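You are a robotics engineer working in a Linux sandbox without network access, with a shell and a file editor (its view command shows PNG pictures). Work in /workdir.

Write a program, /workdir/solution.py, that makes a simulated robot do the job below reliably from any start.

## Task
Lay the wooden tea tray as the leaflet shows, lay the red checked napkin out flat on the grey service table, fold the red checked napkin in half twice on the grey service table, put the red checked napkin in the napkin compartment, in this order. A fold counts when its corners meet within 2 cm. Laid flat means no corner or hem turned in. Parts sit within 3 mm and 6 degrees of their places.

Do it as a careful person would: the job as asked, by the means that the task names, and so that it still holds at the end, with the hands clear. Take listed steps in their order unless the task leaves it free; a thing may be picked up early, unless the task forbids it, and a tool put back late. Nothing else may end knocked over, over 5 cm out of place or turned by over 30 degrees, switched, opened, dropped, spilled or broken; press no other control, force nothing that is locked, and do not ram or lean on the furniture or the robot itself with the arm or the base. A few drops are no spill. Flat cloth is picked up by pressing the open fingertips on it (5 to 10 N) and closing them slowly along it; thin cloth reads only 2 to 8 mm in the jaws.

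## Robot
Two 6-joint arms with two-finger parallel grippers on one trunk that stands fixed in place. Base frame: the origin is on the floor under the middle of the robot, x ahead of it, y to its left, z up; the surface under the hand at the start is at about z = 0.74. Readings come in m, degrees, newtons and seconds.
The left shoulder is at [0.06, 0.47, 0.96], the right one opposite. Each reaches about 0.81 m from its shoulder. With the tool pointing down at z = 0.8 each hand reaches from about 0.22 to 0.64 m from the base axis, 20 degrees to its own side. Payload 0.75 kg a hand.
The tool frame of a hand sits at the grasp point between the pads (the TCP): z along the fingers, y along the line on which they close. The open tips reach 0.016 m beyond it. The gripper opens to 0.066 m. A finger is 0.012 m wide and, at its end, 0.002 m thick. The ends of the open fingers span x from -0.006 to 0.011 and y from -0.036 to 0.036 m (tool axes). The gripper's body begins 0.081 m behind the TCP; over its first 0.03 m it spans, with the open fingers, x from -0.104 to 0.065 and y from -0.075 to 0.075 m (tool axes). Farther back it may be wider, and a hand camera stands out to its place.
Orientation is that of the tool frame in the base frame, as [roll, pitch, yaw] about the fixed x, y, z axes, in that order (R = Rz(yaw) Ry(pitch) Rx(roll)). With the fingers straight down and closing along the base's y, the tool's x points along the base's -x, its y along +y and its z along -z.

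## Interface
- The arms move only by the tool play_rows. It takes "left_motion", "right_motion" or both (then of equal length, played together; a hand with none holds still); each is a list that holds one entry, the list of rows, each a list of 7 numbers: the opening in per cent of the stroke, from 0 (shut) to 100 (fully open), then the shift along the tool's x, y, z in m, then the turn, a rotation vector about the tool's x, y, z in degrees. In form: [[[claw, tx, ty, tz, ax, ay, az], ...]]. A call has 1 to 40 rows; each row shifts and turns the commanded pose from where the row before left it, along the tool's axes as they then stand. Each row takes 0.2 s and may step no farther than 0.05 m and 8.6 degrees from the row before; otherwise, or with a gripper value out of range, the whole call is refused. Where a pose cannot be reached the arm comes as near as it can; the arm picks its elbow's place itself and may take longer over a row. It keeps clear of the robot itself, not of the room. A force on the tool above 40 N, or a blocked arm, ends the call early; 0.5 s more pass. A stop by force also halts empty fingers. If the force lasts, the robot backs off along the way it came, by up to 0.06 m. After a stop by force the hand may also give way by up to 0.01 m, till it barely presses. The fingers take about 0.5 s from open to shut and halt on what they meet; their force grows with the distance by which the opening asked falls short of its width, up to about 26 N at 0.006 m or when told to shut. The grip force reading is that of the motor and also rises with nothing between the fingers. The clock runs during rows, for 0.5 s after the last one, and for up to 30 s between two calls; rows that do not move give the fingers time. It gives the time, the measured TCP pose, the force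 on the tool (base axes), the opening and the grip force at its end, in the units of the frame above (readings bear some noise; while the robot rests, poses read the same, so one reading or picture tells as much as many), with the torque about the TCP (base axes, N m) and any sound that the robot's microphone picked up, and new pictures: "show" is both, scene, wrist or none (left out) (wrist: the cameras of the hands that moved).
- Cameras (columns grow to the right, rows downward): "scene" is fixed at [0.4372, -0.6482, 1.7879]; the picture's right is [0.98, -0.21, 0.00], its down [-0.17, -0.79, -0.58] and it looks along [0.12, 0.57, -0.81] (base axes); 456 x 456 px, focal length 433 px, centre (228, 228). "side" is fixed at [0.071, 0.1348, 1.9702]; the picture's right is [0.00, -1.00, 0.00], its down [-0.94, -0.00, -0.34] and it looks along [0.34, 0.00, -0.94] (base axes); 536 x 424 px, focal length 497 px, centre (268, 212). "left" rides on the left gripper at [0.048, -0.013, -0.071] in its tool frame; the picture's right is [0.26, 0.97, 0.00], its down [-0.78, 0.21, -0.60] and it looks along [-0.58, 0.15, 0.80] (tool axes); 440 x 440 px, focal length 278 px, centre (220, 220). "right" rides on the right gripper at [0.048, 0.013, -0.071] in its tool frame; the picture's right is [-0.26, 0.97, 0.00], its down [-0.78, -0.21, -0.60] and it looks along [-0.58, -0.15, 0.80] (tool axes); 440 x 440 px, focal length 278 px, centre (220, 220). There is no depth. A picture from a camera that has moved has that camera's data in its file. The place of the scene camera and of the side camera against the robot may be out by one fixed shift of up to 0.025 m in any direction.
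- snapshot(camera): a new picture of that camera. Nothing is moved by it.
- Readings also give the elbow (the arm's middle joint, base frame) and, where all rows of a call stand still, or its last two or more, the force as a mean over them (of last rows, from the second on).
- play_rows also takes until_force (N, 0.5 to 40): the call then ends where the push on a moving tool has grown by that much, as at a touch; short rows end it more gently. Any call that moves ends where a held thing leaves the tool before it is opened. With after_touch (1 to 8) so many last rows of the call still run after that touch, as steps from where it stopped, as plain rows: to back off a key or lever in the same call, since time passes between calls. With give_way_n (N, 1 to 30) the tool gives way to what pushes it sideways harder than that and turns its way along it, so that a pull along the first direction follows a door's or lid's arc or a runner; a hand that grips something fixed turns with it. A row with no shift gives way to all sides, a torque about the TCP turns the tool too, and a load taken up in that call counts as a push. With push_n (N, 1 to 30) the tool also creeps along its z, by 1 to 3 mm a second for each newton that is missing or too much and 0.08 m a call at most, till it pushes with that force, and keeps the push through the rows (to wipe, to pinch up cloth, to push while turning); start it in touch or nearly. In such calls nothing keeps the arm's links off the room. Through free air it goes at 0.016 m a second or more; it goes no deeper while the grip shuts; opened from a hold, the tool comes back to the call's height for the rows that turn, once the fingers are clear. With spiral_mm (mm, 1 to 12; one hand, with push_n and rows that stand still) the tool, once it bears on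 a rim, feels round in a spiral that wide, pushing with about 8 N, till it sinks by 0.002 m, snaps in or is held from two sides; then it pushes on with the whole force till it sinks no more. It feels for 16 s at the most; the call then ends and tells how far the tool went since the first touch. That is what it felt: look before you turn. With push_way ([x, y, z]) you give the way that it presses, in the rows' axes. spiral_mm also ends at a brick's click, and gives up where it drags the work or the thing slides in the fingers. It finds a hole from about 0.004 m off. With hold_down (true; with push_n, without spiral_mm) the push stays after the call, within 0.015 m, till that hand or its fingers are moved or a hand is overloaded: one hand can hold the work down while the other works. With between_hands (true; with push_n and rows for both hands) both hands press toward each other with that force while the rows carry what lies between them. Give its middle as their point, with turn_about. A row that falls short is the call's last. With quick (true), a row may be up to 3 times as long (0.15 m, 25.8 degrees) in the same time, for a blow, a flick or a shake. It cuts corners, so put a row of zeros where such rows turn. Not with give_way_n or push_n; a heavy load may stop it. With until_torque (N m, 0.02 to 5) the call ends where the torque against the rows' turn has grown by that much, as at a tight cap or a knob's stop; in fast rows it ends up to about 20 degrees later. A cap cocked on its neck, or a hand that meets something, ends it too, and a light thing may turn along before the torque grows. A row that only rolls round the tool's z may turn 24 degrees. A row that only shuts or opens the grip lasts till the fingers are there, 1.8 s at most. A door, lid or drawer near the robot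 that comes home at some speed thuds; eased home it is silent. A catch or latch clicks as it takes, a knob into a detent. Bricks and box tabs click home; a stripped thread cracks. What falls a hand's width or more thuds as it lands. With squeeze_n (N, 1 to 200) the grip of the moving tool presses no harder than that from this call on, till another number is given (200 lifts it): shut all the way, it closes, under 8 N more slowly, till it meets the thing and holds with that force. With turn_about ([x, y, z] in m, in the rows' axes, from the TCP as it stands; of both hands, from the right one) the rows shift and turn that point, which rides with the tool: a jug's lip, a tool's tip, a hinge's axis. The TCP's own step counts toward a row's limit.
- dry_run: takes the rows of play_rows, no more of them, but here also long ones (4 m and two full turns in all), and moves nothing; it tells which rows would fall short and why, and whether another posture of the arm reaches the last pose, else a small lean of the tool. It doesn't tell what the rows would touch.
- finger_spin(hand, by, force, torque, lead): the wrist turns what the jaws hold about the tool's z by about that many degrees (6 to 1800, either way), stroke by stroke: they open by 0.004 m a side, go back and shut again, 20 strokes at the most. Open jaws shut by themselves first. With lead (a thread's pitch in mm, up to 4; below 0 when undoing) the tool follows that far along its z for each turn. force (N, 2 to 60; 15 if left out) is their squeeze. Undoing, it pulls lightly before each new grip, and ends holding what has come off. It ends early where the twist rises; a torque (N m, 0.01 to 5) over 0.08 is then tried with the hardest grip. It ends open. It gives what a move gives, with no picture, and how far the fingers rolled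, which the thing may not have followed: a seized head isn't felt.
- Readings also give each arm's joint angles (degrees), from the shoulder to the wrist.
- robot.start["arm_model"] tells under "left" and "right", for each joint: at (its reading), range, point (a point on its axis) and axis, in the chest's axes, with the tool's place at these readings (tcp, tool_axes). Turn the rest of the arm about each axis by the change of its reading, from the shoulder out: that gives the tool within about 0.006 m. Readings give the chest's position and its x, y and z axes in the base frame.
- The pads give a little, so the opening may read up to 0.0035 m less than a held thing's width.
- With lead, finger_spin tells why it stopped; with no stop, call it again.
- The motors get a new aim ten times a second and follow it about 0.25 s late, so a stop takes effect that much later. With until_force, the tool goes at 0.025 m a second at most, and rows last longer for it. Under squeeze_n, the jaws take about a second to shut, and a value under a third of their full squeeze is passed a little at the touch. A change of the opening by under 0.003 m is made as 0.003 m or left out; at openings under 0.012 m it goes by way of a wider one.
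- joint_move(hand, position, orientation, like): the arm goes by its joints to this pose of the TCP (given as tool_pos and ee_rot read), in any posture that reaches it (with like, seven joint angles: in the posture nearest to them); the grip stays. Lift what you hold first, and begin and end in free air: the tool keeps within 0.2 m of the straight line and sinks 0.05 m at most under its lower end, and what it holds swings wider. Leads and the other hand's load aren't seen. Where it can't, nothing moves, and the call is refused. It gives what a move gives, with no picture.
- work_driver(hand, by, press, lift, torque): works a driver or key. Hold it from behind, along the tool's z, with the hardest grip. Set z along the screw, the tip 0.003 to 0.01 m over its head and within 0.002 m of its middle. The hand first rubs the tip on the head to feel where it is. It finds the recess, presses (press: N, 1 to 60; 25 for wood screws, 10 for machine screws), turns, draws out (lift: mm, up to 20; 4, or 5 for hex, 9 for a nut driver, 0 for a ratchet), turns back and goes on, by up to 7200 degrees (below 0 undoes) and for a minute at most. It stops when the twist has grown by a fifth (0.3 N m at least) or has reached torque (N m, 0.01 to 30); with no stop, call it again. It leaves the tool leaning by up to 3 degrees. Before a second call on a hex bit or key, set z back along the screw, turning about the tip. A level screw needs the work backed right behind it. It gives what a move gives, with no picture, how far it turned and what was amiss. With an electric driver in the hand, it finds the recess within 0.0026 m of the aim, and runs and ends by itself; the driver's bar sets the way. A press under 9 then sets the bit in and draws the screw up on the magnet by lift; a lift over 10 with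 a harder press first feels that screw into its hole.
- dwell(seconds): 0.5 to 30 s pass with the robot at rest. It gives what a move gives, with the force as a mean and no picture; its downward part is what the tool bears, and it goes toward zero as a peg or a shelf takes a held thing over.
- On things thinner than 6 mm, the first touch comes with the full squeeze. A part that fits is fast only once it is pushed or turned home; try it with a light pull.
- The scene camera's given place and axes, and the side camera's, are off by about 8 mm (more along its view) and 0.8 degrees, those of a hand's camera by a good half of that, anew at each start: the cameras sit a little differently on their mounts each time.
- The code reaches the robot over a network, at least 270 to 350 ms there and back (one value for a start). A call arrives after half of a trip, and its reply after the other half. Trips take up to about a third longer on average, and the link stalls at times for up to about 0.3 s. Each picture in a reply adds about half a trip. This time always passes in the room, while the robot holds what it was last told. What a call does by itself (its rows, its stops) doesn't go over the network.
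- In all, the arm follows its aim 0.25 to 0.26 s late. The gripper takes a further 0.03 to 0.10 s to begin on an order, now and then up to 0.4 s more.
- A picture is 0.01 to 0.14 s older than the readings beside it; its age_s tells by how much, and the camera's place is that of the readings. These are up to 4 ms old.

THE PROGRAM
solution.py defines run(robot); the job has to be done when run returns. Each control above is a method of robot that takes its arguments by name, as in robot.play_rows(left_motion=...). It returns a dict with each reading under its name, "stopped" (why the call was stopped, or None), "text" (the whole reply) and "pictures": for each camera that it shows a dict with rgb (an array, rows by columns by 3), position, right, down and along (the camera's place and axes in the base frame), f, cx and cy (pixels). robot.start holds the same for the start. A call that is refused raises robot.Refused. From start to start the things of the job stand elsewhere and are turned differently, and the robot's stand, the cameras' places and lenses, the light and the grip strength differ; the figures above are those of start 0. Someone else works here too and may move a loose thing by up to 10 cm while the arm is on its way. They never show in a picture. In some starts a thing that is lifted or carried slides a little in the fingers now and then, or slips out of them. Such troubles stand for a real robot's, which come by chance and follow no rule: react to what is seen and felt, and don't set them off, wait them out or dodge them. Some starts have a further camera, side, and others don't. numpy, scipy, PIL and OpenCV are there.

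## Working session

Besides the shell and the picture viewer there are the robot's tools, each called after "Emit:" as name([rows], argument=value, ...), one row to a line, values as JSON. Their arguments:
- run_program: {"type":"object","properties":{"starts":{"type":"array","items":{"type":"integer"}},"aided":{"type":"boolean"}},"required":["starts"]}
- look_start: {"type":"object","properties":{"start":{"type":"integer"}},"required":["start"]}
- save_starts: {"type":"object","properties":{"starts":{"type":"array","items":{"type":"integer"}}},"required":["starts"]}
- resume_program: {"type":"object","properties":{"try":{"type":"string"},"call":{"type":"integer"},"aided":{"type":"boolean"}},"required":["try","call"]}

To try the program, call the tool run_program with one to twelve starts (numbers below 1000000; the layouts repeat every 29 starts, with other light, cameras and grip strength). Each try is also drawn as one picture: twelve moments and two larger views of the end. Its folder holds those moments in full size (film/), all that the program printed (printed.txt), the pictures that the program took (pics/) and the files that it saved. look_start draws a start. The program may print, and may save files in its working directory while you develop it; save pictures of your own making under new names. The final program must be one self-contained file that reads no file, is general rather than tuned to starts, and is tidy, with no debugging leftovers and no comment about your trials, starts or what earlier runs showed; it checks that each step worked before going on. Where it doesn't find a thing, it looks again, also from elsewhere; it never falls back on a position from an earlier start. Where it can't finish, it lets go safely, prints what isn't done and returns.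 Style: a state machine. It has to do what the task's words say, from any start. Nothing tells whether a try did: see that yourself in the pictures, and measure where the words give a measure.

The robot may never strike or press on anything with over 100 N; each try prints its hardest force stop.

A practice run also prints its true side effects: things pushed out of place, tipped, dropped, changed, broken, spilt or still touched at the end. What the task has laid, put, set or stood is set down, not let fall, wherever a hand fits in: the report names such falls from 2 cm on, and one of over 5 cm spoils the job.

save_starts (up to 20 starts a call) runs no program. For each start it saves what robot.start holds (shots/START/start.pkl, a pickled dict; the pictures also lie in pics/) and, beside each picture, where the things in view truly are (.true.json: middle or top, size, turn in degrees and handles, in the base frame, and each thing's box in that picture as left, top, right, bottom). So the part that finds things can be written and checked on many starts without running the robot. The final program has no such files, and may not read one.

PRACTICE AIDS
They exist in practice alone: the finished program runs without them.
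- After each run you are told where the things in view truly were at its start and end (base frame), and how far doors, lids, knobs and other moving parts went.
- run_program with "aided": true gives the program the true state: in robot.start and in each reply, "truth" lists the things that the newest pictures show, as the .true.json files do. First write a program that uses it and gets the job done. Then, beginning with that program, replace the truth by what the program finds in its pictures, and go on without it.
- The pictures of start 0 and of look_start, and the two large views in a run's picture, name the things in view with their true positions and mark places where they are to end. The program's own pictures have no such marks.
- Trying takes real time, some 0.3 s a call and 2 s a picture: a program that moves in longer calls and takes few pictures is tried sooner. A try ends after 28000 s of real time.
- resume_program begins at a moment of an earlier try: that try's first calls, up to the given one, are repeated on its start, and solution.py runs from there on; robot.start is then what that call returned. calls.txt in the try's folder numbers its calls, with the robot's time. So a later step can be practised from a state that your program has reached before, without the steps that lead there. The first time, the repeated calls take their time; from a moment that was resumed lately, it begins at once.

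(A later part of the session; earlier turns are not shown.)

```bash
cd /workdir/dev; cat src/i_handling.py src/j_tea.py
```

```text
# ---------------------------------------------------------------- planning grips and ways

HAND_BALLS = np.array([[0, y, -0.095, 0.024] for y in (-0.052, -0.026, 0, 0.026, 0.052)]
                      + [[-0.045, 0, -0.105, 0.025], [-0.078, 0, -0.1, 0.03], [0.048, 0, -0.078, 0.022],
                         [0, 0, -0.135, 0.035], [0, 0, -0.17, 0.03], [0, 0, -0.2, 0.035]])
FINGER_BALLS = np.array([[0.003, 0.003, 0.008, 0.008], [0, 0.008, -0.012, 0.014], [-0.002, 0.013, -0.04, 0.022]])
PLATFORM_FRONT, PLATFORM_TOP = 0.178, 0.83
CARRY_HEIGHT = 0.036


def hand_balls(pose, opening):
    """Centres and radii of balls that cover a hand."""
    finger = FINGER_BALLS + [0, opening / 2, 0, 0]
    balls = np.concatenate([HAND_BALLS, finger, finger * [1, -1, 1, 1]])
    return pose(balls[:, :3]), balls[:, 3]


def part_balls(part, pose):
    """Centres and radii of balls that reach as low and as wide as a part."""
    along, radii = np.array(part.bulk).T
    return pose(np.stack([along, 0 * along, radii], 1)), radii


@dataclass
class Room:
    """What the hands have to keep clear of: the tray, and the parts that stand about."""
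    tray: Pose
    parts: dict

    def without(self, *parts):
        return Room(self.tray, {part: pose for part, pose in self.parts.items() if part not in parts})

    def rise(self, centres, radii, margin=0.012, extra=0.0):
        """How far balls have to be lifted to clear these, the robot's platform and the leaflet behind the tray."""
        local, reach = self.tray.inverse()(centres), radii + margin
        tops = [(centres[:, 0] - radii < PLATFORM_FRONT + margin / 2) * PLATFORM_TOP,
                (np.max(np.abs(local[:, :2]) - TRAY_HALF, 1) < reach) * (TABLE_Z + TRAY_HEIGHT),
                (centres[:, 1] < 0.12) * (TABLE_Z + 2.3 * (local[:, 0] + 0.65 * radii - TRAY_HALF[0] - 0.005))]
        for part, pose in self.parts.items():
            for centre, radius in zip(*part_balls(part, pose)):
                tops.append((np.linalg.norm((centres - centre)[:, :2], axis=1) < reach + radius) * (pose.p[2] + part.height))
        tops = np.max(tops, 0)
        return float(np.max((tops + reach + extra - centres[:, 2]) * (tops > TABLE_Z), initial=0.0))


def awkwardness(hand, pose, opening, room):
    """A cost for having the hand at a pose; infinite where it can't be there."""
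    if not within_reach(hand, pose):
        return np.inf
    joints, (centres, radii) = joints_of(hand, pose), hand_balls(pose, opening)
    outward = np.max(np.abs(centres[:, 1]) + radii) - max(0.6, abs(pose.p[1]) + 0.03)
    return (abs(joints[5]) / 90 + abs(joints[3]) / 30 + max(45 - joints[2], 0) / 10 + 100 * max(outward, 0)
            + 400 * room.rise(centres, radii, 0.008))


def best_viewpoint(arm, room, target, distance, roll=0):
    """A tool pose, near the given roll, from which the hand's camera looks down steeply on a point."""
    def cost(option):
        pose = aimed_at(arm, target, distance, *option)
        slant = np.degrees(np.arccos(unit((pose @ arm.mount).p - target)[2]))
        return (max(slant - 24, 0) / 5 + abs(option[0]) / 50 + abs(option[1] - roll) / 40
                + awkwardness(arm.hand, pose, FULL_OPENING, room))

    return aimed_at(arm, target, distance, *min(product(range(-20, 65, 5), range(-150, 151, 30)), key=cost))


def grip_pose(part, foot, forward, lean, side):
    """The tool's pose on a part. The pot is held by its wall, with one finger reaching down through its mouth."""
    axes = facing(forward, lean)
    if not part.grip_aside:
        return Pose(foot + part.grip_height * UP - axes @ TIP, axes)
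    axes = turn(side * WALL_GRIP_TILT * heading(forward)) @ axes
    mouth = foot + part.rings[0][1] * UP + side * part.grip_aside * heading(forward + 90)
    return Pose(mouth - axes @ (TIP - [0.001, 0, part.rings[0][1] - part.grip_height]), axes)


def plan_grip(hand, part, source, goal, room, keep_turn):
    """The tool's poses for taking a part at one pose and setting it down, upright, at another."""
    def costs(foot, lean, side, forwards, lift):
        poses = [grip_pose(part, foot, forward, lean, side) for forward in forwards]
        return poses, np.array([awkwardness(hand, pose, part.opening, room) if within_reach(hand, pose.raised(lift))
                                else np.inf for pose in poses])

    best, forwards = (np.inf, None, None), np.arange(-180, 180, 10)
    handle = bearing(source.R[:, 0])
    for lean, side in product(sorted(range(-20, 46, 5), key=abs), (1, -1) if part.grip_aside else (1,)):
        if abs(lean) / 6 > best[0]:
            break
        takes, taking = costs(source.p, lean, side, forwards, 0.055)
        puts, putting = costs(goal.p, lean, side, forwards + keep_turn * (bearing(goal.R[:, 0]) - handle), 0.06)
        if part.grip_aside:
            taking += np.maximum(np.abs(wrap(forwards - handle, 180)) - 48, 0)
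        last = np.arange(len(forwards)) if keep_turn else np.full(len(forwards), np.argmin(putting))
        total = abs(lean) / 6 + taking + putting[last]
        first = np.argmin(total)
        if total[first] < best[0]:
            best = total[first], takes[first], puts[last[first]]
    return best


def low_route(hand, part, held, start, end, room):
    """Poses that carry a part upright from start to end, round the other things and no higher than need be."""
    turning = wrap(bearing(end.R[:, 1]) - bearing(start.R[:, 1]))
    natural = joints_of(hand, end)[[0, 5]] - joints_of(hand, start)[[0, 5]]
    turning += 360 * np.round((natural[0] - natural[1] - turning) / 360)
    first, last, shares = (start @ held).p, (end @ held).p, np.linspace(0, 1, 25)
    across, best = unit(np.cross(UP, last - first)), (np.inf, None)
    for early, late in product((0, 0.06, -0.06, 0.12, -0.12, 0.2, -0.2), repeat=2):
        bow = 3 * shares * (1 - shares) * (early * (1 - shares) + late * shares)
        feet = at_height(first, TABLE_Z) + shares[:, None] * level(last - first) + bow[:, None] * across
        poses = [start.turned(spin(share * turning), first).shifted(foot - first) for share, foot in zip(shares, feet)]
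        rises = [max(CARRY_HEIGHT, room.rise(*hand_balls(pose, part.width)),
                     room.rise(*part_balls(part, pose @ held), extra=part.sag)) for pose in poses]
        gaps = np.linalg.norm(feet[:, None] - feet, axis=-1)
        rises = np.max(ndimage.maximum_filter1d(rises, 3) - 0.9 * gaps, 1)
        route = [pose.raised(rise) for pose, rise in zip(poses, rises)]
        cost = np.trace(gaps, 1) + 8 * rises.max() + 4 * rises.mean()
        if cost < best[0]:
            cost += 0.2 * sum(not within_reach(hand, pose) for pose in route)
            cost += 10 * max(np.abs(feet[1:-1, 1]).max() - 0.55, 0)
            best = min(best, (cost, route), key=lambda option: option[0])
    return thinned(best[1])


def thinned(route):
    """Leaves out the poses of a route that lie on the straight way between their neighbours."""
    kept = [route[0]]
    for pose, following in zip(route[1:], route[2:]):
        aside = norm(np.cross(pose.p - kept[-1].p, unit(following.p - kept[-1].p)))
        if aside > 0.0015 or norm(turn_vector(following.R @ kept[-1].R.T)) > 20:
            kept.append(pose)
    return kept + route[-1:]


# ---------------------------------------------------------------- moving the tea things

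SEARCH_SPOTS = ((0.34, 0.32), (0.6, 0.34), (0.42, 0.5), (0.62, 0.48), (0.36, 0.08))
FAIRLY_SURE = 0.7       # has to do for a part that is seen aslant, or that sits askew on the pot


class Waiter:
    """Finds, carries and sets down the tea things, and keeps track of where they stand."""

    def __init__(self, survey):
        self.rig, self.survey, self.room = survey.rig, survey, Room(survey.marks[0], {})
        self.laid, self.marks = [], {}

    def look_from(self, hand, pose):
        self.rig.travel(hand, pose, opening=FULL_OPENING, rest=1, show=True)
        return self.rig.views[hand]

    def look_at(self, hand, target, distance, roll=0):
        return self.look_from(hand, best_viewpoint(self.rig[hand], self.room, target, distance, roll))

    def spot(self, hand, part, near, span, **options):
        """Seeks a part in the hand's latest picture; sure finds on the table also serve the calibration."""
        view = self.rig.views[hand]
        certainty, fit = spot_part(view, part, near, span, **options)
        if certainty > 1.3 and fit.pose.p[1] > self.room.tray.p[1] + TRAY_HALF[1] and span < 0.05:
            if part not in self.marks or norm(level(self.survey.marks[self.marks[part]].p - fit.pose.p)) > 0.012:
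                self.marks[part] = self.survey.new_mark(fit.pose)
            self.survey.note(hand, view, fit, self.marks[part])
        return certainty, fit.pose

    def note_parts(self, hand, near, span):
        """Notes the loose parts that the hand's latest picture shows on the table; gives those that it found."""
        found = {}
        for part in PARTS:
            if part not in self.laid:
                certainty, pose = self.spot(hand, part, at_height(near, TABLE_Z), span, rises=(-0.009, 0.0, 0.009))
                if certainty > 1.08 and all(norm(level(pose.p - self.place_of(other).p)) > 0.04 for other in self.laid):
                    found[part] = Pose(pose.p, self.room.parts.get(part, pose).R)
        self.room.parts.update(found)
        return found

    def search(self, wanted):
        """Looks over the table from one place after another until these parts are found; gives those that are not."""
        missing = set(wanted)
        spots = [("left", spot) for spot in SEARCH_SPOTS] + [("right", self.room.tray([0.05, 0.05, 0]))]
        for roll, (hand, spot) in product((0, 90), spots):
            if missing:
                self.rig.park(OTHER[hand])
                self.look_at(hand, at_height(spot, TABLE_Z + 0.03), 0.33, roll)
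                missing -= set(self.note_parts(hand, spot, 0.22))
        for part in missing:
            self.room.parts.pop(part, None)
        return missing

    def is_on_pot(self, part):
        return (part in (INFUSER, LID) and part in self.room.parts
                and norm(level(self.room.parts[part].p - self.place_of(part).p)) < 0.012)

    def locate(self, hand, part):
        """Looks at a part from close above, the pot from as many sides as it takes to be sure of its handle."""
        sightings = []
        for roll in (0, 60, -60, 120):
            last = self.room.parts[part]
            view = self.look_at(hand, last([0, 0, part.height]), 0.21, roll)
            if part in PARTS and norm(level(last.p - self.place_of(part).p)) > 0.02:
                self.note_parts(hand, last.p, 0.2)
            certainty, pose = self.spot(hand, part, self.room.parts[part].p, 0.03)
            if certainty > (FAIRLY_SURE if self.is_on_pot(part) else 1.0):
                sightings = [seen for seen in sightings if norm(seen[1].p - pose.p) < 0.006] + [(view, pose)]
                pose, lead = turn_pot(sightings) if part.grip_aside else (pose, np.inf)
                self.room.parts[part] = pose
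                if lead > 5:
                    return pose
        raise Trouble(f"the {part.name} is not where it was")

    def reach_for(self, hand, part, goal, keep_turn):
        """Brings the open hand close over a part that still stands there; gives its pose and the grips for it."""
        for _ in range(3):
            source = self.locate(hand, part)
            beside = self.room.without(part, *([FILLED_POT] if part is LID else []), *([POT] if part is INFUSER else []))
            cost, take, put = plan_grip(hand, part, source, goal, beside, keep_turn)
            if cost > 25:
                raise Trouble(f"the {hand} hand can't take the {part.name} there")
            self.look_from(hand, Pose(source([0, 0, part.height]) - take.R @ (TIP + [0, 0, 0.04]), take.R))
            certainty, pose = self.spot(hand, part, source.p, 0.007, rises=(-0.002, 0.002))
            print('   near',part.name,'%.2f'%certainty,np.round((pose.p-source.p)*1000,1),'cost %.1f'%cost)  # DEV
            needed = FAIRLY_SURE if take.R[2, 2] > -0.9 or self.is_on_pot(part) else 1.0
            if certainty > needed and norm(pose.p - source.p) < 0.008:
                return Pose(pose.p, source.R), take.shifted(pose.p - source.p), put
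        raise Trouble(f"the {part.name} doesn't stay where it is")

    def take(self, hand, part, source, take):
        """Grips a part and lifts it a little; gives its pose in the tool frame."""
        rig, arm = self.rig, self.rig[hand]
        above = source.p[2] + part.height + 0.008 - take(TIP)[2]
        rig.go(hand, take.raised(above + 0.012), take.raised(above + 0.004), opening=part.opening, step=0.015, rest=1)
        rig.settle({hand: take.raised(above)}, 0.0015, 2)
        stopped = rig.go(hand, take, step=0.008, rest=1)
        if not stopped:
            rig.settle({hand: take}, 0.0015, 1)
        print('   take',np.round((arm.pose(TIP)-take(TIP))*1000,1),stopped)  # DEV
        self.marks.pop(part, None)
        if stopped or norm((arm.pose(TIP) - take(TIP)) * [1, 1, 0.5 if part is POT else 1]) > 0.0055:
            raise Trouble(f"the hand doesn't get down round the {part.name}")
        rig.grip([hand], min(part.width + 0.005, part.opening), 2)
        rig.grip([hand], 0.0, 1)
        held = arm.pose.inverse() @ source
        held.p[1] = take.inverse()(source.p)[1]
        self.room.parts[part] = source
        self.carry(hand, part, held, [take.raised(0.008), take.raised(0.018)], 0.01)
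        return self.in_hand(hand, part, held, 0.006)

    def carry(self, hand, part, held, route, step):
        """Follows a route with a part in the hand, and makes sure that it is still there."""
        arm = self.rig[hand]
        stopped = self.rig.go(hand, *route, step=step, rest=1, show=True)
        if stopped or abs(arm.opening - part.width) > 0.007:
            self.room.parts[part] = upright(Pose(at_height((arm.pose @ held).p, TABLE_Z), (arm.pose @ held).R))
            raise Trouble(f"the {part.name} is not in the hand ({stopped})")

    def in_hand(self, hand, part, held, span):
        """The held part's pose in the tool frame, as the latest picture shows it. A finger hides the pot's mouth."""
        view, tool = self.rig.views[hand], self.rig[hand].pose
        expected = tool @ held
        if part.grip_aside:
            print('   held w%.1f'%(self.rig[hand].opening*1000))  # DEV
            return held
        for rises in ((-0.004, 0.0), (-0.02, -0.016, -0.012, -0.008)):
            fit = fit_part(view, part, Pose(spot_part(view, part, expected.p, span, rises)[1].pose.p, expected.R), 2.0)
            if fit.support > 0.7:
                break
        pose = fit.pose if fit.support > 0.7 else expected
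        print('   held w%.1f'%(self.rig[hand].opening*1000),'%.2f %.2f'%(fit.support,fit.seen),np.round((fit.pose.p-expected.p)*1000,1),np.round(turn_vector(pose.R@expected.R.T),1))  # DEV
        return tool.inverse() @ pose

    def line_up(self, hand, part, put):
        """Brings a held part in line close over its place, coming down all the while, unless it touches down early."""
        arm = self.rig[hand]
        for height in (0.008, 0.005, 0.003, 0.002, 0.001, 0.0005, 0.0, 0.0):
            self.rig.go(hand, put.raised(part.entry + height), step=0.012, rest=1)
            print('   low',np.round((arm.pose(TIP)-put(TIP))*1000,1))  # DEV
            if arm.force[2] > 13 or (height < 0.0025 and norm(level(arm.pose(TIP) - put(TIP))) < 0.0007):
                return

    def let_go(self, hand, part):
        arm = self.rig[hand]
        self.rig.grip([hand], min(part.width + 0.016, FULL_OPENING), 1)
        self.rig.go(hand, arm.pose.raised(part.height - part.grip_height + 0.02), step=0.012)

    def move(self, hand, part, goal, precise):
        """Takes a part from where it stands to a goal; if precise, in line to a millimetre and turned as the goal."""
        rig, keep_turn = self.rig, precise and bool(part.grip_aside)
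        rig.robot.tag=f'{hand} {part.name.split()[-1]} reach'  # DEV
        source, take, put = self.reach_for(hand, part, goal, keep_turn)
        goal = goal if keep_turn else Pose(goal.p, put.R @ take.R.T @ source.R)
        rig.robot.tag=f'{hand} {part.name.split()[-1]} take'  # DEV
        held = self.take(hand, part, source, take)
        rig.robot.tag=f'{hand} {part.name.split()[-1]} carry'  # DEV
        if norm(level(goal.p - source.p)) > 0.02:
            self.carry(hand, part, held, low_route(hand, part, held, rig[hand].pose, put, self.room.without(part)), 0.025)
            held = self.in_hand(hand, part, held, 0.004)
        rig.robot.tag=f'{hand} {part.name.split()[-1]} set'  # DEV
        put = goal @ held.inverse()
        rig.robot.note(held=(held.p,held.R),goal=(goal.p,goal.R))  # DEV
        if precise:
            self.line_up(hand, part, put)
        if precise and part is INFUSER:
            rig.go(hand, put.raised(self.room.parts[POT].p[2] + POT.height + 0.004 - put(TIP)[2]), step=0.006, rest=1)
        elif not precise:
            rig.go(hand, put.raised(-0.001), step=0.006, rest=1)
        print('   set',np.round((rig[hand].pose(TIP)-put(TIP))*1000,1),rig[hand].force)  # DEV
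        self.room.parts[part] = goal
        self.let_go(hand, part)

    def nudge(self, point, way, stroke):
        """Pushes with one finger of the right hand, by closing the jaws, until its end has come along a way to a point."""
        rig, width = self.rig, 0.02
        options = [facing(bearing(way) + side, lean) for lean in (0, 12, -12) for side in (90, -90)]
        pose = min((Pose(point + width / 2 * way - axes @ TIP, axes) for axes in options),
                   key=lambda tried: awkwardness("right", tried, width, Room(self.room.tray, {})) + 100 * tried.R[2, 2])
        rig.travel("right", pose.raised(0.03), opening=width + 2 * stroke + 0.008)
        rig.go("right", pose.raised(0.012), pose.raised(0.003), step=0.008, rest=1)
        rig.settle({"right": pose}, 0.0008, 3)
        rig.grip(["right"], width, 2)
        print('   nudge',np.round((rig['right'].pose(TIP)-pose(TIP))*1000,1),np.round(way,2),rig['right'].opening)  # DEV
        rig.grip(["right"], width + 0.01, 1)
        rig.go("right", pose.raised(0.03), step=0.012)

    def nudge_pot(self, part):
        """Turns the pot by its handle or shifts it by its collar, whichever is farther off."""
        pose, goal = self.room.parts[part], self.place_of(part)
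        twist, shift = turn_vector(goal.R @ pose.R.T)[2], level(goal.p - pose.p)
        self.rig.robot.tag='nudge'  # DEV
        if abs(twist) / 6 > norm(shift) / 0.003:
            turned, way = Pose(pose.p, goal.R), np.sign(twist) * goal.R[:, 1]
            self.nudge(turned([0.057, 0, 0.052]) - 0.005 * way, way, min(0.001 * abs(twist), 0.018))
        else:
            stroke, way = min(norm(shift), 0.012), unit(shift)
            self.nudge(pose.p + (stroke - POT.rings[2][0] - 0.001) * way + 0.0762 * UP, way, stroke)

    def tamp_lid(self):
        """Presses lightly on the lid, either side of its knob, so that it slips off the collar into its seat."""
        goal = self.place_of(LID)
        pose = plan_grip("right", LID, goal, goal, self.room.without(LID, FILLED_POT), False)[1]
        self.rig.travel("right", pose.raised(0.035), opening=LID.opening, rest=1)
        self.rig.settle({"right": pose.raised(0.026)}, 0.0015, 2)
        self.rig.go("right", pose.raised(-0.002), step=0.008, rest=1)
        print('   tamp',np.round((self.rig['right'].pose(TIP)-pose(TIP))*1000,1),self.rig['right'].force)  # DEV
        self.rig.go("right", pose.raised(0.035), step=0.012)

    def hand_over(self, part):
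        """Sets a part where both hands reach it, and looks at it there."""
        middle = np.array([max(self.room.tray.p[0] - 0.08, 0.32), 0.01, TABLE_Z + 0.001])
        spots = [middle + [dx, dy, 0] for dx, dy in ((0, 0), (0.05, 0), (-0.03, 0.03), (0.04, 0.05))]
        spot = min(spots, key=lambda point: self.room.without(part).rise(point[None], np.array([0.09])))
        self.move("left", part, Pose(spot), precise=False)
        self.look_at("left", spot + part.height * UP, 0.17)
        self.spot("left", part, spot, 0.015)

    def place_of(self, part):
        """The infuser and the lid go where the pot stands."""
        pot = self.room.parts.get(FILLED_POT) or self.room.parts.get(POT)
        if part in (INFUSER, LID) and POT in self.laid:
            return pot.shifted(part.place - POT.place)
        return self.room.tray @ Pose(part.place, spin(HANDLE_BEARING))

    def follow_tray(self, view):
        """Takes over the tray's pose if a picture plainly shows it elsewhere; tells whether that is far off."""
        known = self.room.tray
        fit = fit_tray(view, known, (6, 4, 3, 2))
        if fit.support < 0.45:
            view = self.look_at("right", known([0.03, 0, 0.01]), 0.33)
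            guesses = [known, spot_tray(view, known.p, 0.25, bearing(known.R[:, 0]) + np.arange(-40, 41, 4))]
            fit = max((fit_tray(view, guess) for guess in guesses), key=lambda tried: tried.support)
        mats = np.array([LARGE_MAT, SMALL_MAT])
        print('  tray %.2f'%fit.support,np.round((fit.pose(mats)-known(mats))*1000,1).tolist())  # DEV
        if fit.support > 0.5 and np.abs(fit.pose(mats) - known(mats))[:, :2].max() > 0.0015:
            self.room.tray = upright(Pose(at_height(fit.pose.p, TABLE_Z), fit.pose.R))
            for part in set(self.laid) & set(self.room.parts):
                self.room.parts[part] = self.room.tray @ known.inverse() @ self.room.parts[part]
        return norm(self.room.tray(mats) - known(mats)) > 0.01

    def is_seated(self, part):
        """Looks, from more sides if in doubt, whether the infuser or the lid sits level in the pot's mouth."""
        self.rig.robot.tag=f'check {part.name.split()[-1]}'  # DEV
        goal = self.place_of(part)
        for roll in (0, 70, -70):
            view = self.look_at("right", goal([0, 0, part.height]), 0.14 if part is LID else 0.18, roll)
            if part is LID:
                starts = (goal, spot_part(view, LID, goal.p, 0.006, (0.0,))[1].pose)
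                fit = max((fit_outline(view, lambda _: circles(LID), start, [0.003] * 3 + [4, 4, 0], (4, 3, 2, 2))
                           for start in starts), key=lambda tried: tried.support)
                sure, offset = fit.support > 0.7, (fit.pose.p - goal.p) * [1, 1, 2]
            else:
                certainty, pot = spot_part(view, FILLED_POT, self.room.parts[POT].p, 0.02, (0.0,))
                fit = fit_outline(view, lambda _: ring(*FILLED_POT.rings[0]), pot.pose,
                                  [0.003, 0.003, 0.006, 0, 0, 0], (3, 2, 2))
                sure, offset = certainty > 1 and fit.support > 0.9, fit.pose.p - pot.pose.p - 0.001 * UP
            print('  check',part.name,sure,'%.2f'%fit.support,np.round(offset*1000,1))  # DEV
            if sure and norm(offset) < 0.0045:
                return True
        certainty, pose = self.spot("right", part, goal.p, 0.01)
        self.room.parts.pop(part, None)
        if certainty > FAIRLY_SURE:
            self.room.parts[part] = pose
        return False

    def miss_of(self, part):
        """Looks at a part on the tray; gives how far it is from its place, as a share of what is allowed."""
        self.rig.robot.tag=f'check {part.name.split()[-1]}'  # DEV
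        for roll in (0, 0, 70, -70):
            view = self.look_at("right", self.place_of(part)([0, 0, part.height]), 0.18, roll)
            if self.follow_tray(view):
                continue
            goal, top = self.place_of(part), part.rings[0][1] * UP
            certainty, fit = spot_part(view, part, goal.p, 0.02, (0.0,))
            foot = view.on_plane(view.project(fit.pose.p + top), (goal.p + top)[2]) - top
            pose = turn_pot([(view, Pose(foot, goal.R))], 30)[0] if part.grip_aside else Pose(foot, goal.R)
            twist = turn_vector(pose.R @ goal.R.T)[2]
            print('  check',part.name,'%.2f'%certainty,np.round((foot-goal.p)[:2]*1000,1),'rise %.1f twist %.1f'%((fit.pose.p[2]-goal.p[2])*1000,twist))  # DEV
            if certainty > 0.9:
                self.room.parts[part] = pose
                return max(norm(foot - goal.p) / 0.003, abs(twist) / 6)
        return np.inf
```

```bash
cd /workdir/dev; cat src/y_job.py
```

```text
# ---------------------------------------------------------------- the job as a state machine

HOME = {"left": Pose(np.array([0.33, 0.40, 1.08]), turn([0, 15, 0]) @ DOWN),
        "right": Pose(np.array([0.30, -0.33, 1.05]), turn([0, 12, 0]) @ DOWN)}
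TRAY_VIEWS = {"right": [(0.28, 0, 60), (0.22, 20, 20), (0.22, 0, -25), (0.28, 0, -70)],
              "left": [(0.36, 35, -60), (0.42, 20, 0), (0.34, 35, 60), (0.30, 40, 125)]}
TRAY_SEARCH = ((0.45, -0.25), (0.45, -0.45), (0.45, -0.05))


def survey_tray(rig):
    """Finds the tray, and with it the true places of the hand cameras and the arms' joint offsets."""
    survey, mounts = Survey(rig), {hand: [] for hand in HANDS}

    def sight(hand, near, span):
        arm = rig[hand]
        mounts[hand].append(locate_camera(rig.views[hand].picture, arm.given_mount, FULL_OPENING))
        arm.mount = max(mounts[hand], key=lambda found: found[1])[0]
        view = arm.view(rig.views[hand].picture)
        fit = fit_tray(view, spot_tray(view, near, span))
        if fit.support > 0.8 and fit.seen > 0.3:
            survey.note(hand, view, fit, 0 if survey.marks else survey.new_mark(fit.pose))
            survey.calibrate()

    rig.follow({hand: [HOME[hand]] for hand in HANDS}, opening=FULL_OPENING, step=0.04, rest=1, show=True)
    sight("right", at_height(TRAY_SEARCH[0], TABLE_Z), 0.25)
    for spot in TRAY_SEARCH:
        if not survey.marks:
            rig.travel("right", viewpoint(rig["right"], at_height(spot, TABLE_Z), 0.34), rest=1, show=True)
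            sight("right", at_height(spot, TABLE_Z), 0.25)
    if not survey.marks:
        raise Trouble("the tray is not in sight")
    for hand, views in TRAY_VIEWS.items():
        for distance, lean, roll in views:
            pose = viewpoint(rig[hand], survey.marks[0]([0.05, 0, 0.01]), distance, lean, roll)
            if pose:
                rig.travel(hand, pose, rest=1, show=True)
                sight(hand, survey.marks[0].p, 0.08)
        rig.go(hand, rig[hand].pose.raised(0.04), PARKED[hand], step=0.04)
    if min(sum(seen[0] == hand for seen in survey.sightings) for hand in HANDS) < 2:
        raise Trouble("too few clear pictures of the tray")
    return survey


class Job:
    """Each state is a method that does one step, checks it, and names the state that follows."""

    def __init__(self, robot):
        self.rig = Rig(robot)
        self.waiter = self.folder = self.cloth = self.face = self.recess = None
        self.corrections, self.steps_done, self.turn_due = Counter(), 0, 0.0

    @property
    def part(self):
        return next((part for part in (POT, INFUSER, FILLED_POT, LID, CUP) if part not in self.waiter.laid), None)

    def find_tray(self):
        self.waiter = Waiter(survey_tray(self.rig))
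        self.folder = Folder(self.rig, self.waiter.room)
        self.rig.robot.note(cal={h:(self.rig[h].offsets,self.rig[h].shift,self.rig[h].mount.p,self.rig[h].mount.R) for h in HANDS},tray=(self.waiter.room.tray.p,self.waiter.room.tray.R))  # DEV
        return "find_parts"

    def find_parts(self):
        self.rig.robot.tag='survey parts'  # DEV
        missing = self.waiter.search(part for part in PARTS if part not in self.waiter.laid)
        if self.cloth is None:
            return "free_parts"
        if self.part in missing:
            raise Trouble(f"the {self.part.name} is not in sight")
        return "next_part"

    def free_parts(self):
        """A napkin that lies against one of the tea things, or may be hiding one, is drawn aside first."""
        self.cloth, found = self.folder.survey(), self.waiter.room.parts
        print('  gaps',*['%.0f'%(1000*self.cloth.gap_to(pose.p)) for pose in self.waiter.room.parts.values()])  # DEV
        in_the_way = len(found) < len(PARTS) or any(self.cloth.gap_to(pose.p) < 0.024 for pose in found.values())
        return "lay_flat" if in_the_way else "next_part"

    def next_part(self):
        if self.part is None:
            return "recalibrate"
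        if self.part is FILLED_POT:
            parts = self.waiter.room.parts
            parts[FILLED_POT] = parts.pop(POT, None) or parts[FILLED_POT]
            parts.pop(INFUSER, None)
            return "check_part"
        if self.part not in self.waiter.room.parts:
            return "find_parts"
        near_right = norm(level(self.waiter.room.parts[self.part].p - SHOULDERS["right"])) < 0.64
        return "place_part" if near_right else "hand_over"

    def hand_over(self):
        self.rig.park("right")
        self.waiter.hand_over(self.part)
        return "place_part"

    def place_part(self):
        self.rig.park("left")
        self.waiter.move("right", self.part, self.waiter.place_of(self.part), precise=True)
        return "check_part"

    def check_part(self):
        part = self.part
        if part in (INFUSER, LID):
            miss = 0.0 if self.waiter.is_seated(part) else np.inf
        else:
            miss = self.waiter.miss_of(part)
        if miss < min(0.45 + 0.05 * self.corrections[part], 1.0):
            self.waiter.laid.append(part)
            return "next_part"
        self.corrections[part] += 1
        if self.corrections[part] > 12 or (part is FILLED_POT and miss == np.inf):
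            raise Trouble(f"the {part.name} won't come into its place")
        if part is LID and self.waiter.is_on_pot(LID) and self.corrections[LID] % 3:
            return "tamp_lid"
        return "nudge_pot" if part is FILLED_POT or (part is POT and miss < 3.5) else "next_part"

    def nudge_pot(self):
        self.waiter.nudge_pot(self.part)
        return "check_part"

    def tamp_lid(self):
        self.waiter.tamp_lid()
        return "check_part"

    def recalibrate(self):
        """Both cameras have now seen the same things in the middle of the table, which ties the arms together."""
        self.steps_done = 1
        survey, room = self.waiter.survey, self.waiter.room
        since = survey.marks[0].inverse() @ room.tray
        room.tray = survey.calibrate() @ since
        self.rig.robot.note(cal2={h:(self.rig[h].offsets,self.rig[h].shift,self.rig[h].mount.p,self.rig[h].mount.R) for h in HANDS},tray2=(room.tray.p,room.tray.R))  # DEV
        return "check_flat"

    def check_flat(self):
        self.cloth = self.folder.survey()
        if not self.folder.lies_flat(self.cloth) and self.corrections["flat"] < 4:
            self.corrections["flat"] += 1
            return "lay_flat"
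        del self.corrections["flat"]
        if self.part:
            return "find_parts"
        if self.cloth.area < 0.9 * NAPKIN_SIDE ** 2:
            raise Trouble("the napkin doesn't lie flat")
        self.steps_done = 2
        return "fold_once"

    def lay_flat(self):
        self.folder.square_up(self.cloth)
        return "check_flat"

    def fold_once(self):
        self.folder.fold_once(self.cloth)
        return "check_first_fold"

    def check_first_fold(self):
        self.cloth = self.folder.survey()
        if self.cloth.area > 0.85 * NAPKIN_SIDE ** 2:
            return "check_flat"
        if not self.cloth.is_folded(1):
            raise Trouble("the napkin doesn't lie folded in half")
        return "fold_again"

    def fold_again(self):
        self.corrections["second fold"] += 1
        self.folder.fold_again(self.cloth, choosy=self.corrections["second fold"] <= 1)
        return "check_second_fold"

    def check_second_fold(self):
        self.cloth = self.folder.inspect("left", self.folder.near)
        if self.cloth.is_folded(1):
            return "check_first_fold"
        if not self.cloth.is_folded(2):
            raise Trouble("the napkin doesn't lie folded twice")
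        self.steps_done, self.turn_due, self.face = 3, 90 - self.cloth.yaw, self.cloth.face(self.cloth.yaw)
        self.rig.park("left")
        self.waiter.follow_tray(self.waiter.look_at("right", self.waiter.room.tray([0.03, 0, 0.01]), 0.28))
        return "turn_napkin"

    def turn_napkin(self):
        self.corrections["turn"] += 1
        self.folder.wheel(self.cloth, self.turn_due)
        return "check_turn"

    def check_turn(self):
        """The spine is to face the tray. The outline is square, so it is the stripes that tell its sides apart."""
        self.cloth = self.folder.inspect("right", self.folder.near)
        self.turn_due = 90 - max(self.cloth.yaw + np.array([0, 90]), key=lambda yaw: self.cloth.likeness(yaw, self.face))
        print('  like',*['%.2f'%self.cloth.likeness(self.cloth.yaw+q,self.face) for q in (0,90)],'due %.0f'%self.turn_due)  # DEV
        if abs(self.turn_due) > 12 and self.corrections["turn"] < 4:
            return "turn_napkin"
        if abs(self.turn_due) > 40:
            raise Trouble("the napkin won't turn")
        return "take_napkin"

    def take_napkin(self):
        self.folder.take_spine(self.cloth)
        return "stow_napkin"

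    def stow_napkin(self):
        self.folder.draw_in()
        return "check_napkin"

    def check_napkin(self):
        self.cloth = self.folder.inspect("right", self.folder.near, TABLE_Z + TRAY_FLOOR)
        print('  in box',mm((self.cloth.centre-self.waiter.room.tray(COMPARTMENT))[:2]),'tray',mm((self.rig.robot.truth['wooden tea tray']['centre']-self.waiter.room.tray.p)[:2]) if 'wooden tea tray' in self.rig.robot.truth else '')  # DEV
        beyond = np.abs(self.waiter.room.tray.inverse()(self.cloth.rim) - COMPARTMENT)[:, :2] - COMPARTMENT_HALF
        print('  beyond',mm(beyond.max(0)),'folded',self.cloth.is_folded(2))  # DEV
        if beyond.min(0)[1] > 0:
            return "check_turn"
        if beyond.max() > 0.02 or not self.cloth.is_folded(2):
            raise Trouble("the napkin doesn't lie folded in its compartment")
        self.recess = self.cloth.recess()
        print('  recess',mm(self.recess[:2]))  # DEV
        if norm(self.recess) > 0.01 and self.corrections["corners"] < 3:
            return "even_corners"
        self.steps_done = 4 if norm(self.recess) < 0.02 else 2
        return "finish"

    def even_corners(self):
        self.corrections["corners"] += 1
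        self.folder.draw_top_layer(self.cloth, self.recess)
        return "check_napkin"

    def finish(self):
        for hand in HANDS:
            self.rig.park(hand)
        return "done"

    def let_go(self):
        """Opens both hands where they are and lifts them clear."""
        for hand in HANDS:
            arm = self.rig[hand]
            if arm.pose.p[2] < TRAVEL_HEIGHT:
                self.rig.grip([hand], min(max(arm.claw, arm.opening + 0.016), FULL_OPENING), 2)
                self.rig.go(hand, Pose(at_height(arm.pose.p, TRAVEL_HEIGHT), arm.pose.R), step=0.015)


AFTER_TROUBLE = {"find_parts": "check_part", "hand_over": "find_parts", "place_part": "find_parts",
                 "nudge_pot": "check_part", "tamp_lid": "check_part", "lay_flat": "check_flat",
                 "fold_once": "check_first_fold", "fold_again": "check_first_fold", "turn_napkin": "check_turn",
                 "take_napkin": "check_turn", "stow_napkin": "check_napkin", "even_corners": "check_napkin"}
STEPS = ("lay the tea tray", "lay the napkin out flat", "fold the napkin twice", "put the napkin in its compartment")


def run(robot):
    job, state, troubles = Job(robot), "find_tray", Counter()
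    state=DEV.begin(job)  # DEV
    while state != "done":
        state=DEV.enter(job,state)  # DEV
        try:
            state = getattr(job, state)()
        except (Trouble, robot.Refused) as trouble:
            print(f"{state}: {trouble}")
            job.let_go()
            troubles[state] += 1
            if troubles[state] > (2 if state.startswith("check") else 5):
                state = "done" if state == "finish" else "finish"
            else:
                state = AFTER_TROUBLE.get(state, state)
    print("Not done: " + "; ".join(STEPS[job.steps_done:]) if job.steps_done < len(STEPS) else "Done.")
```

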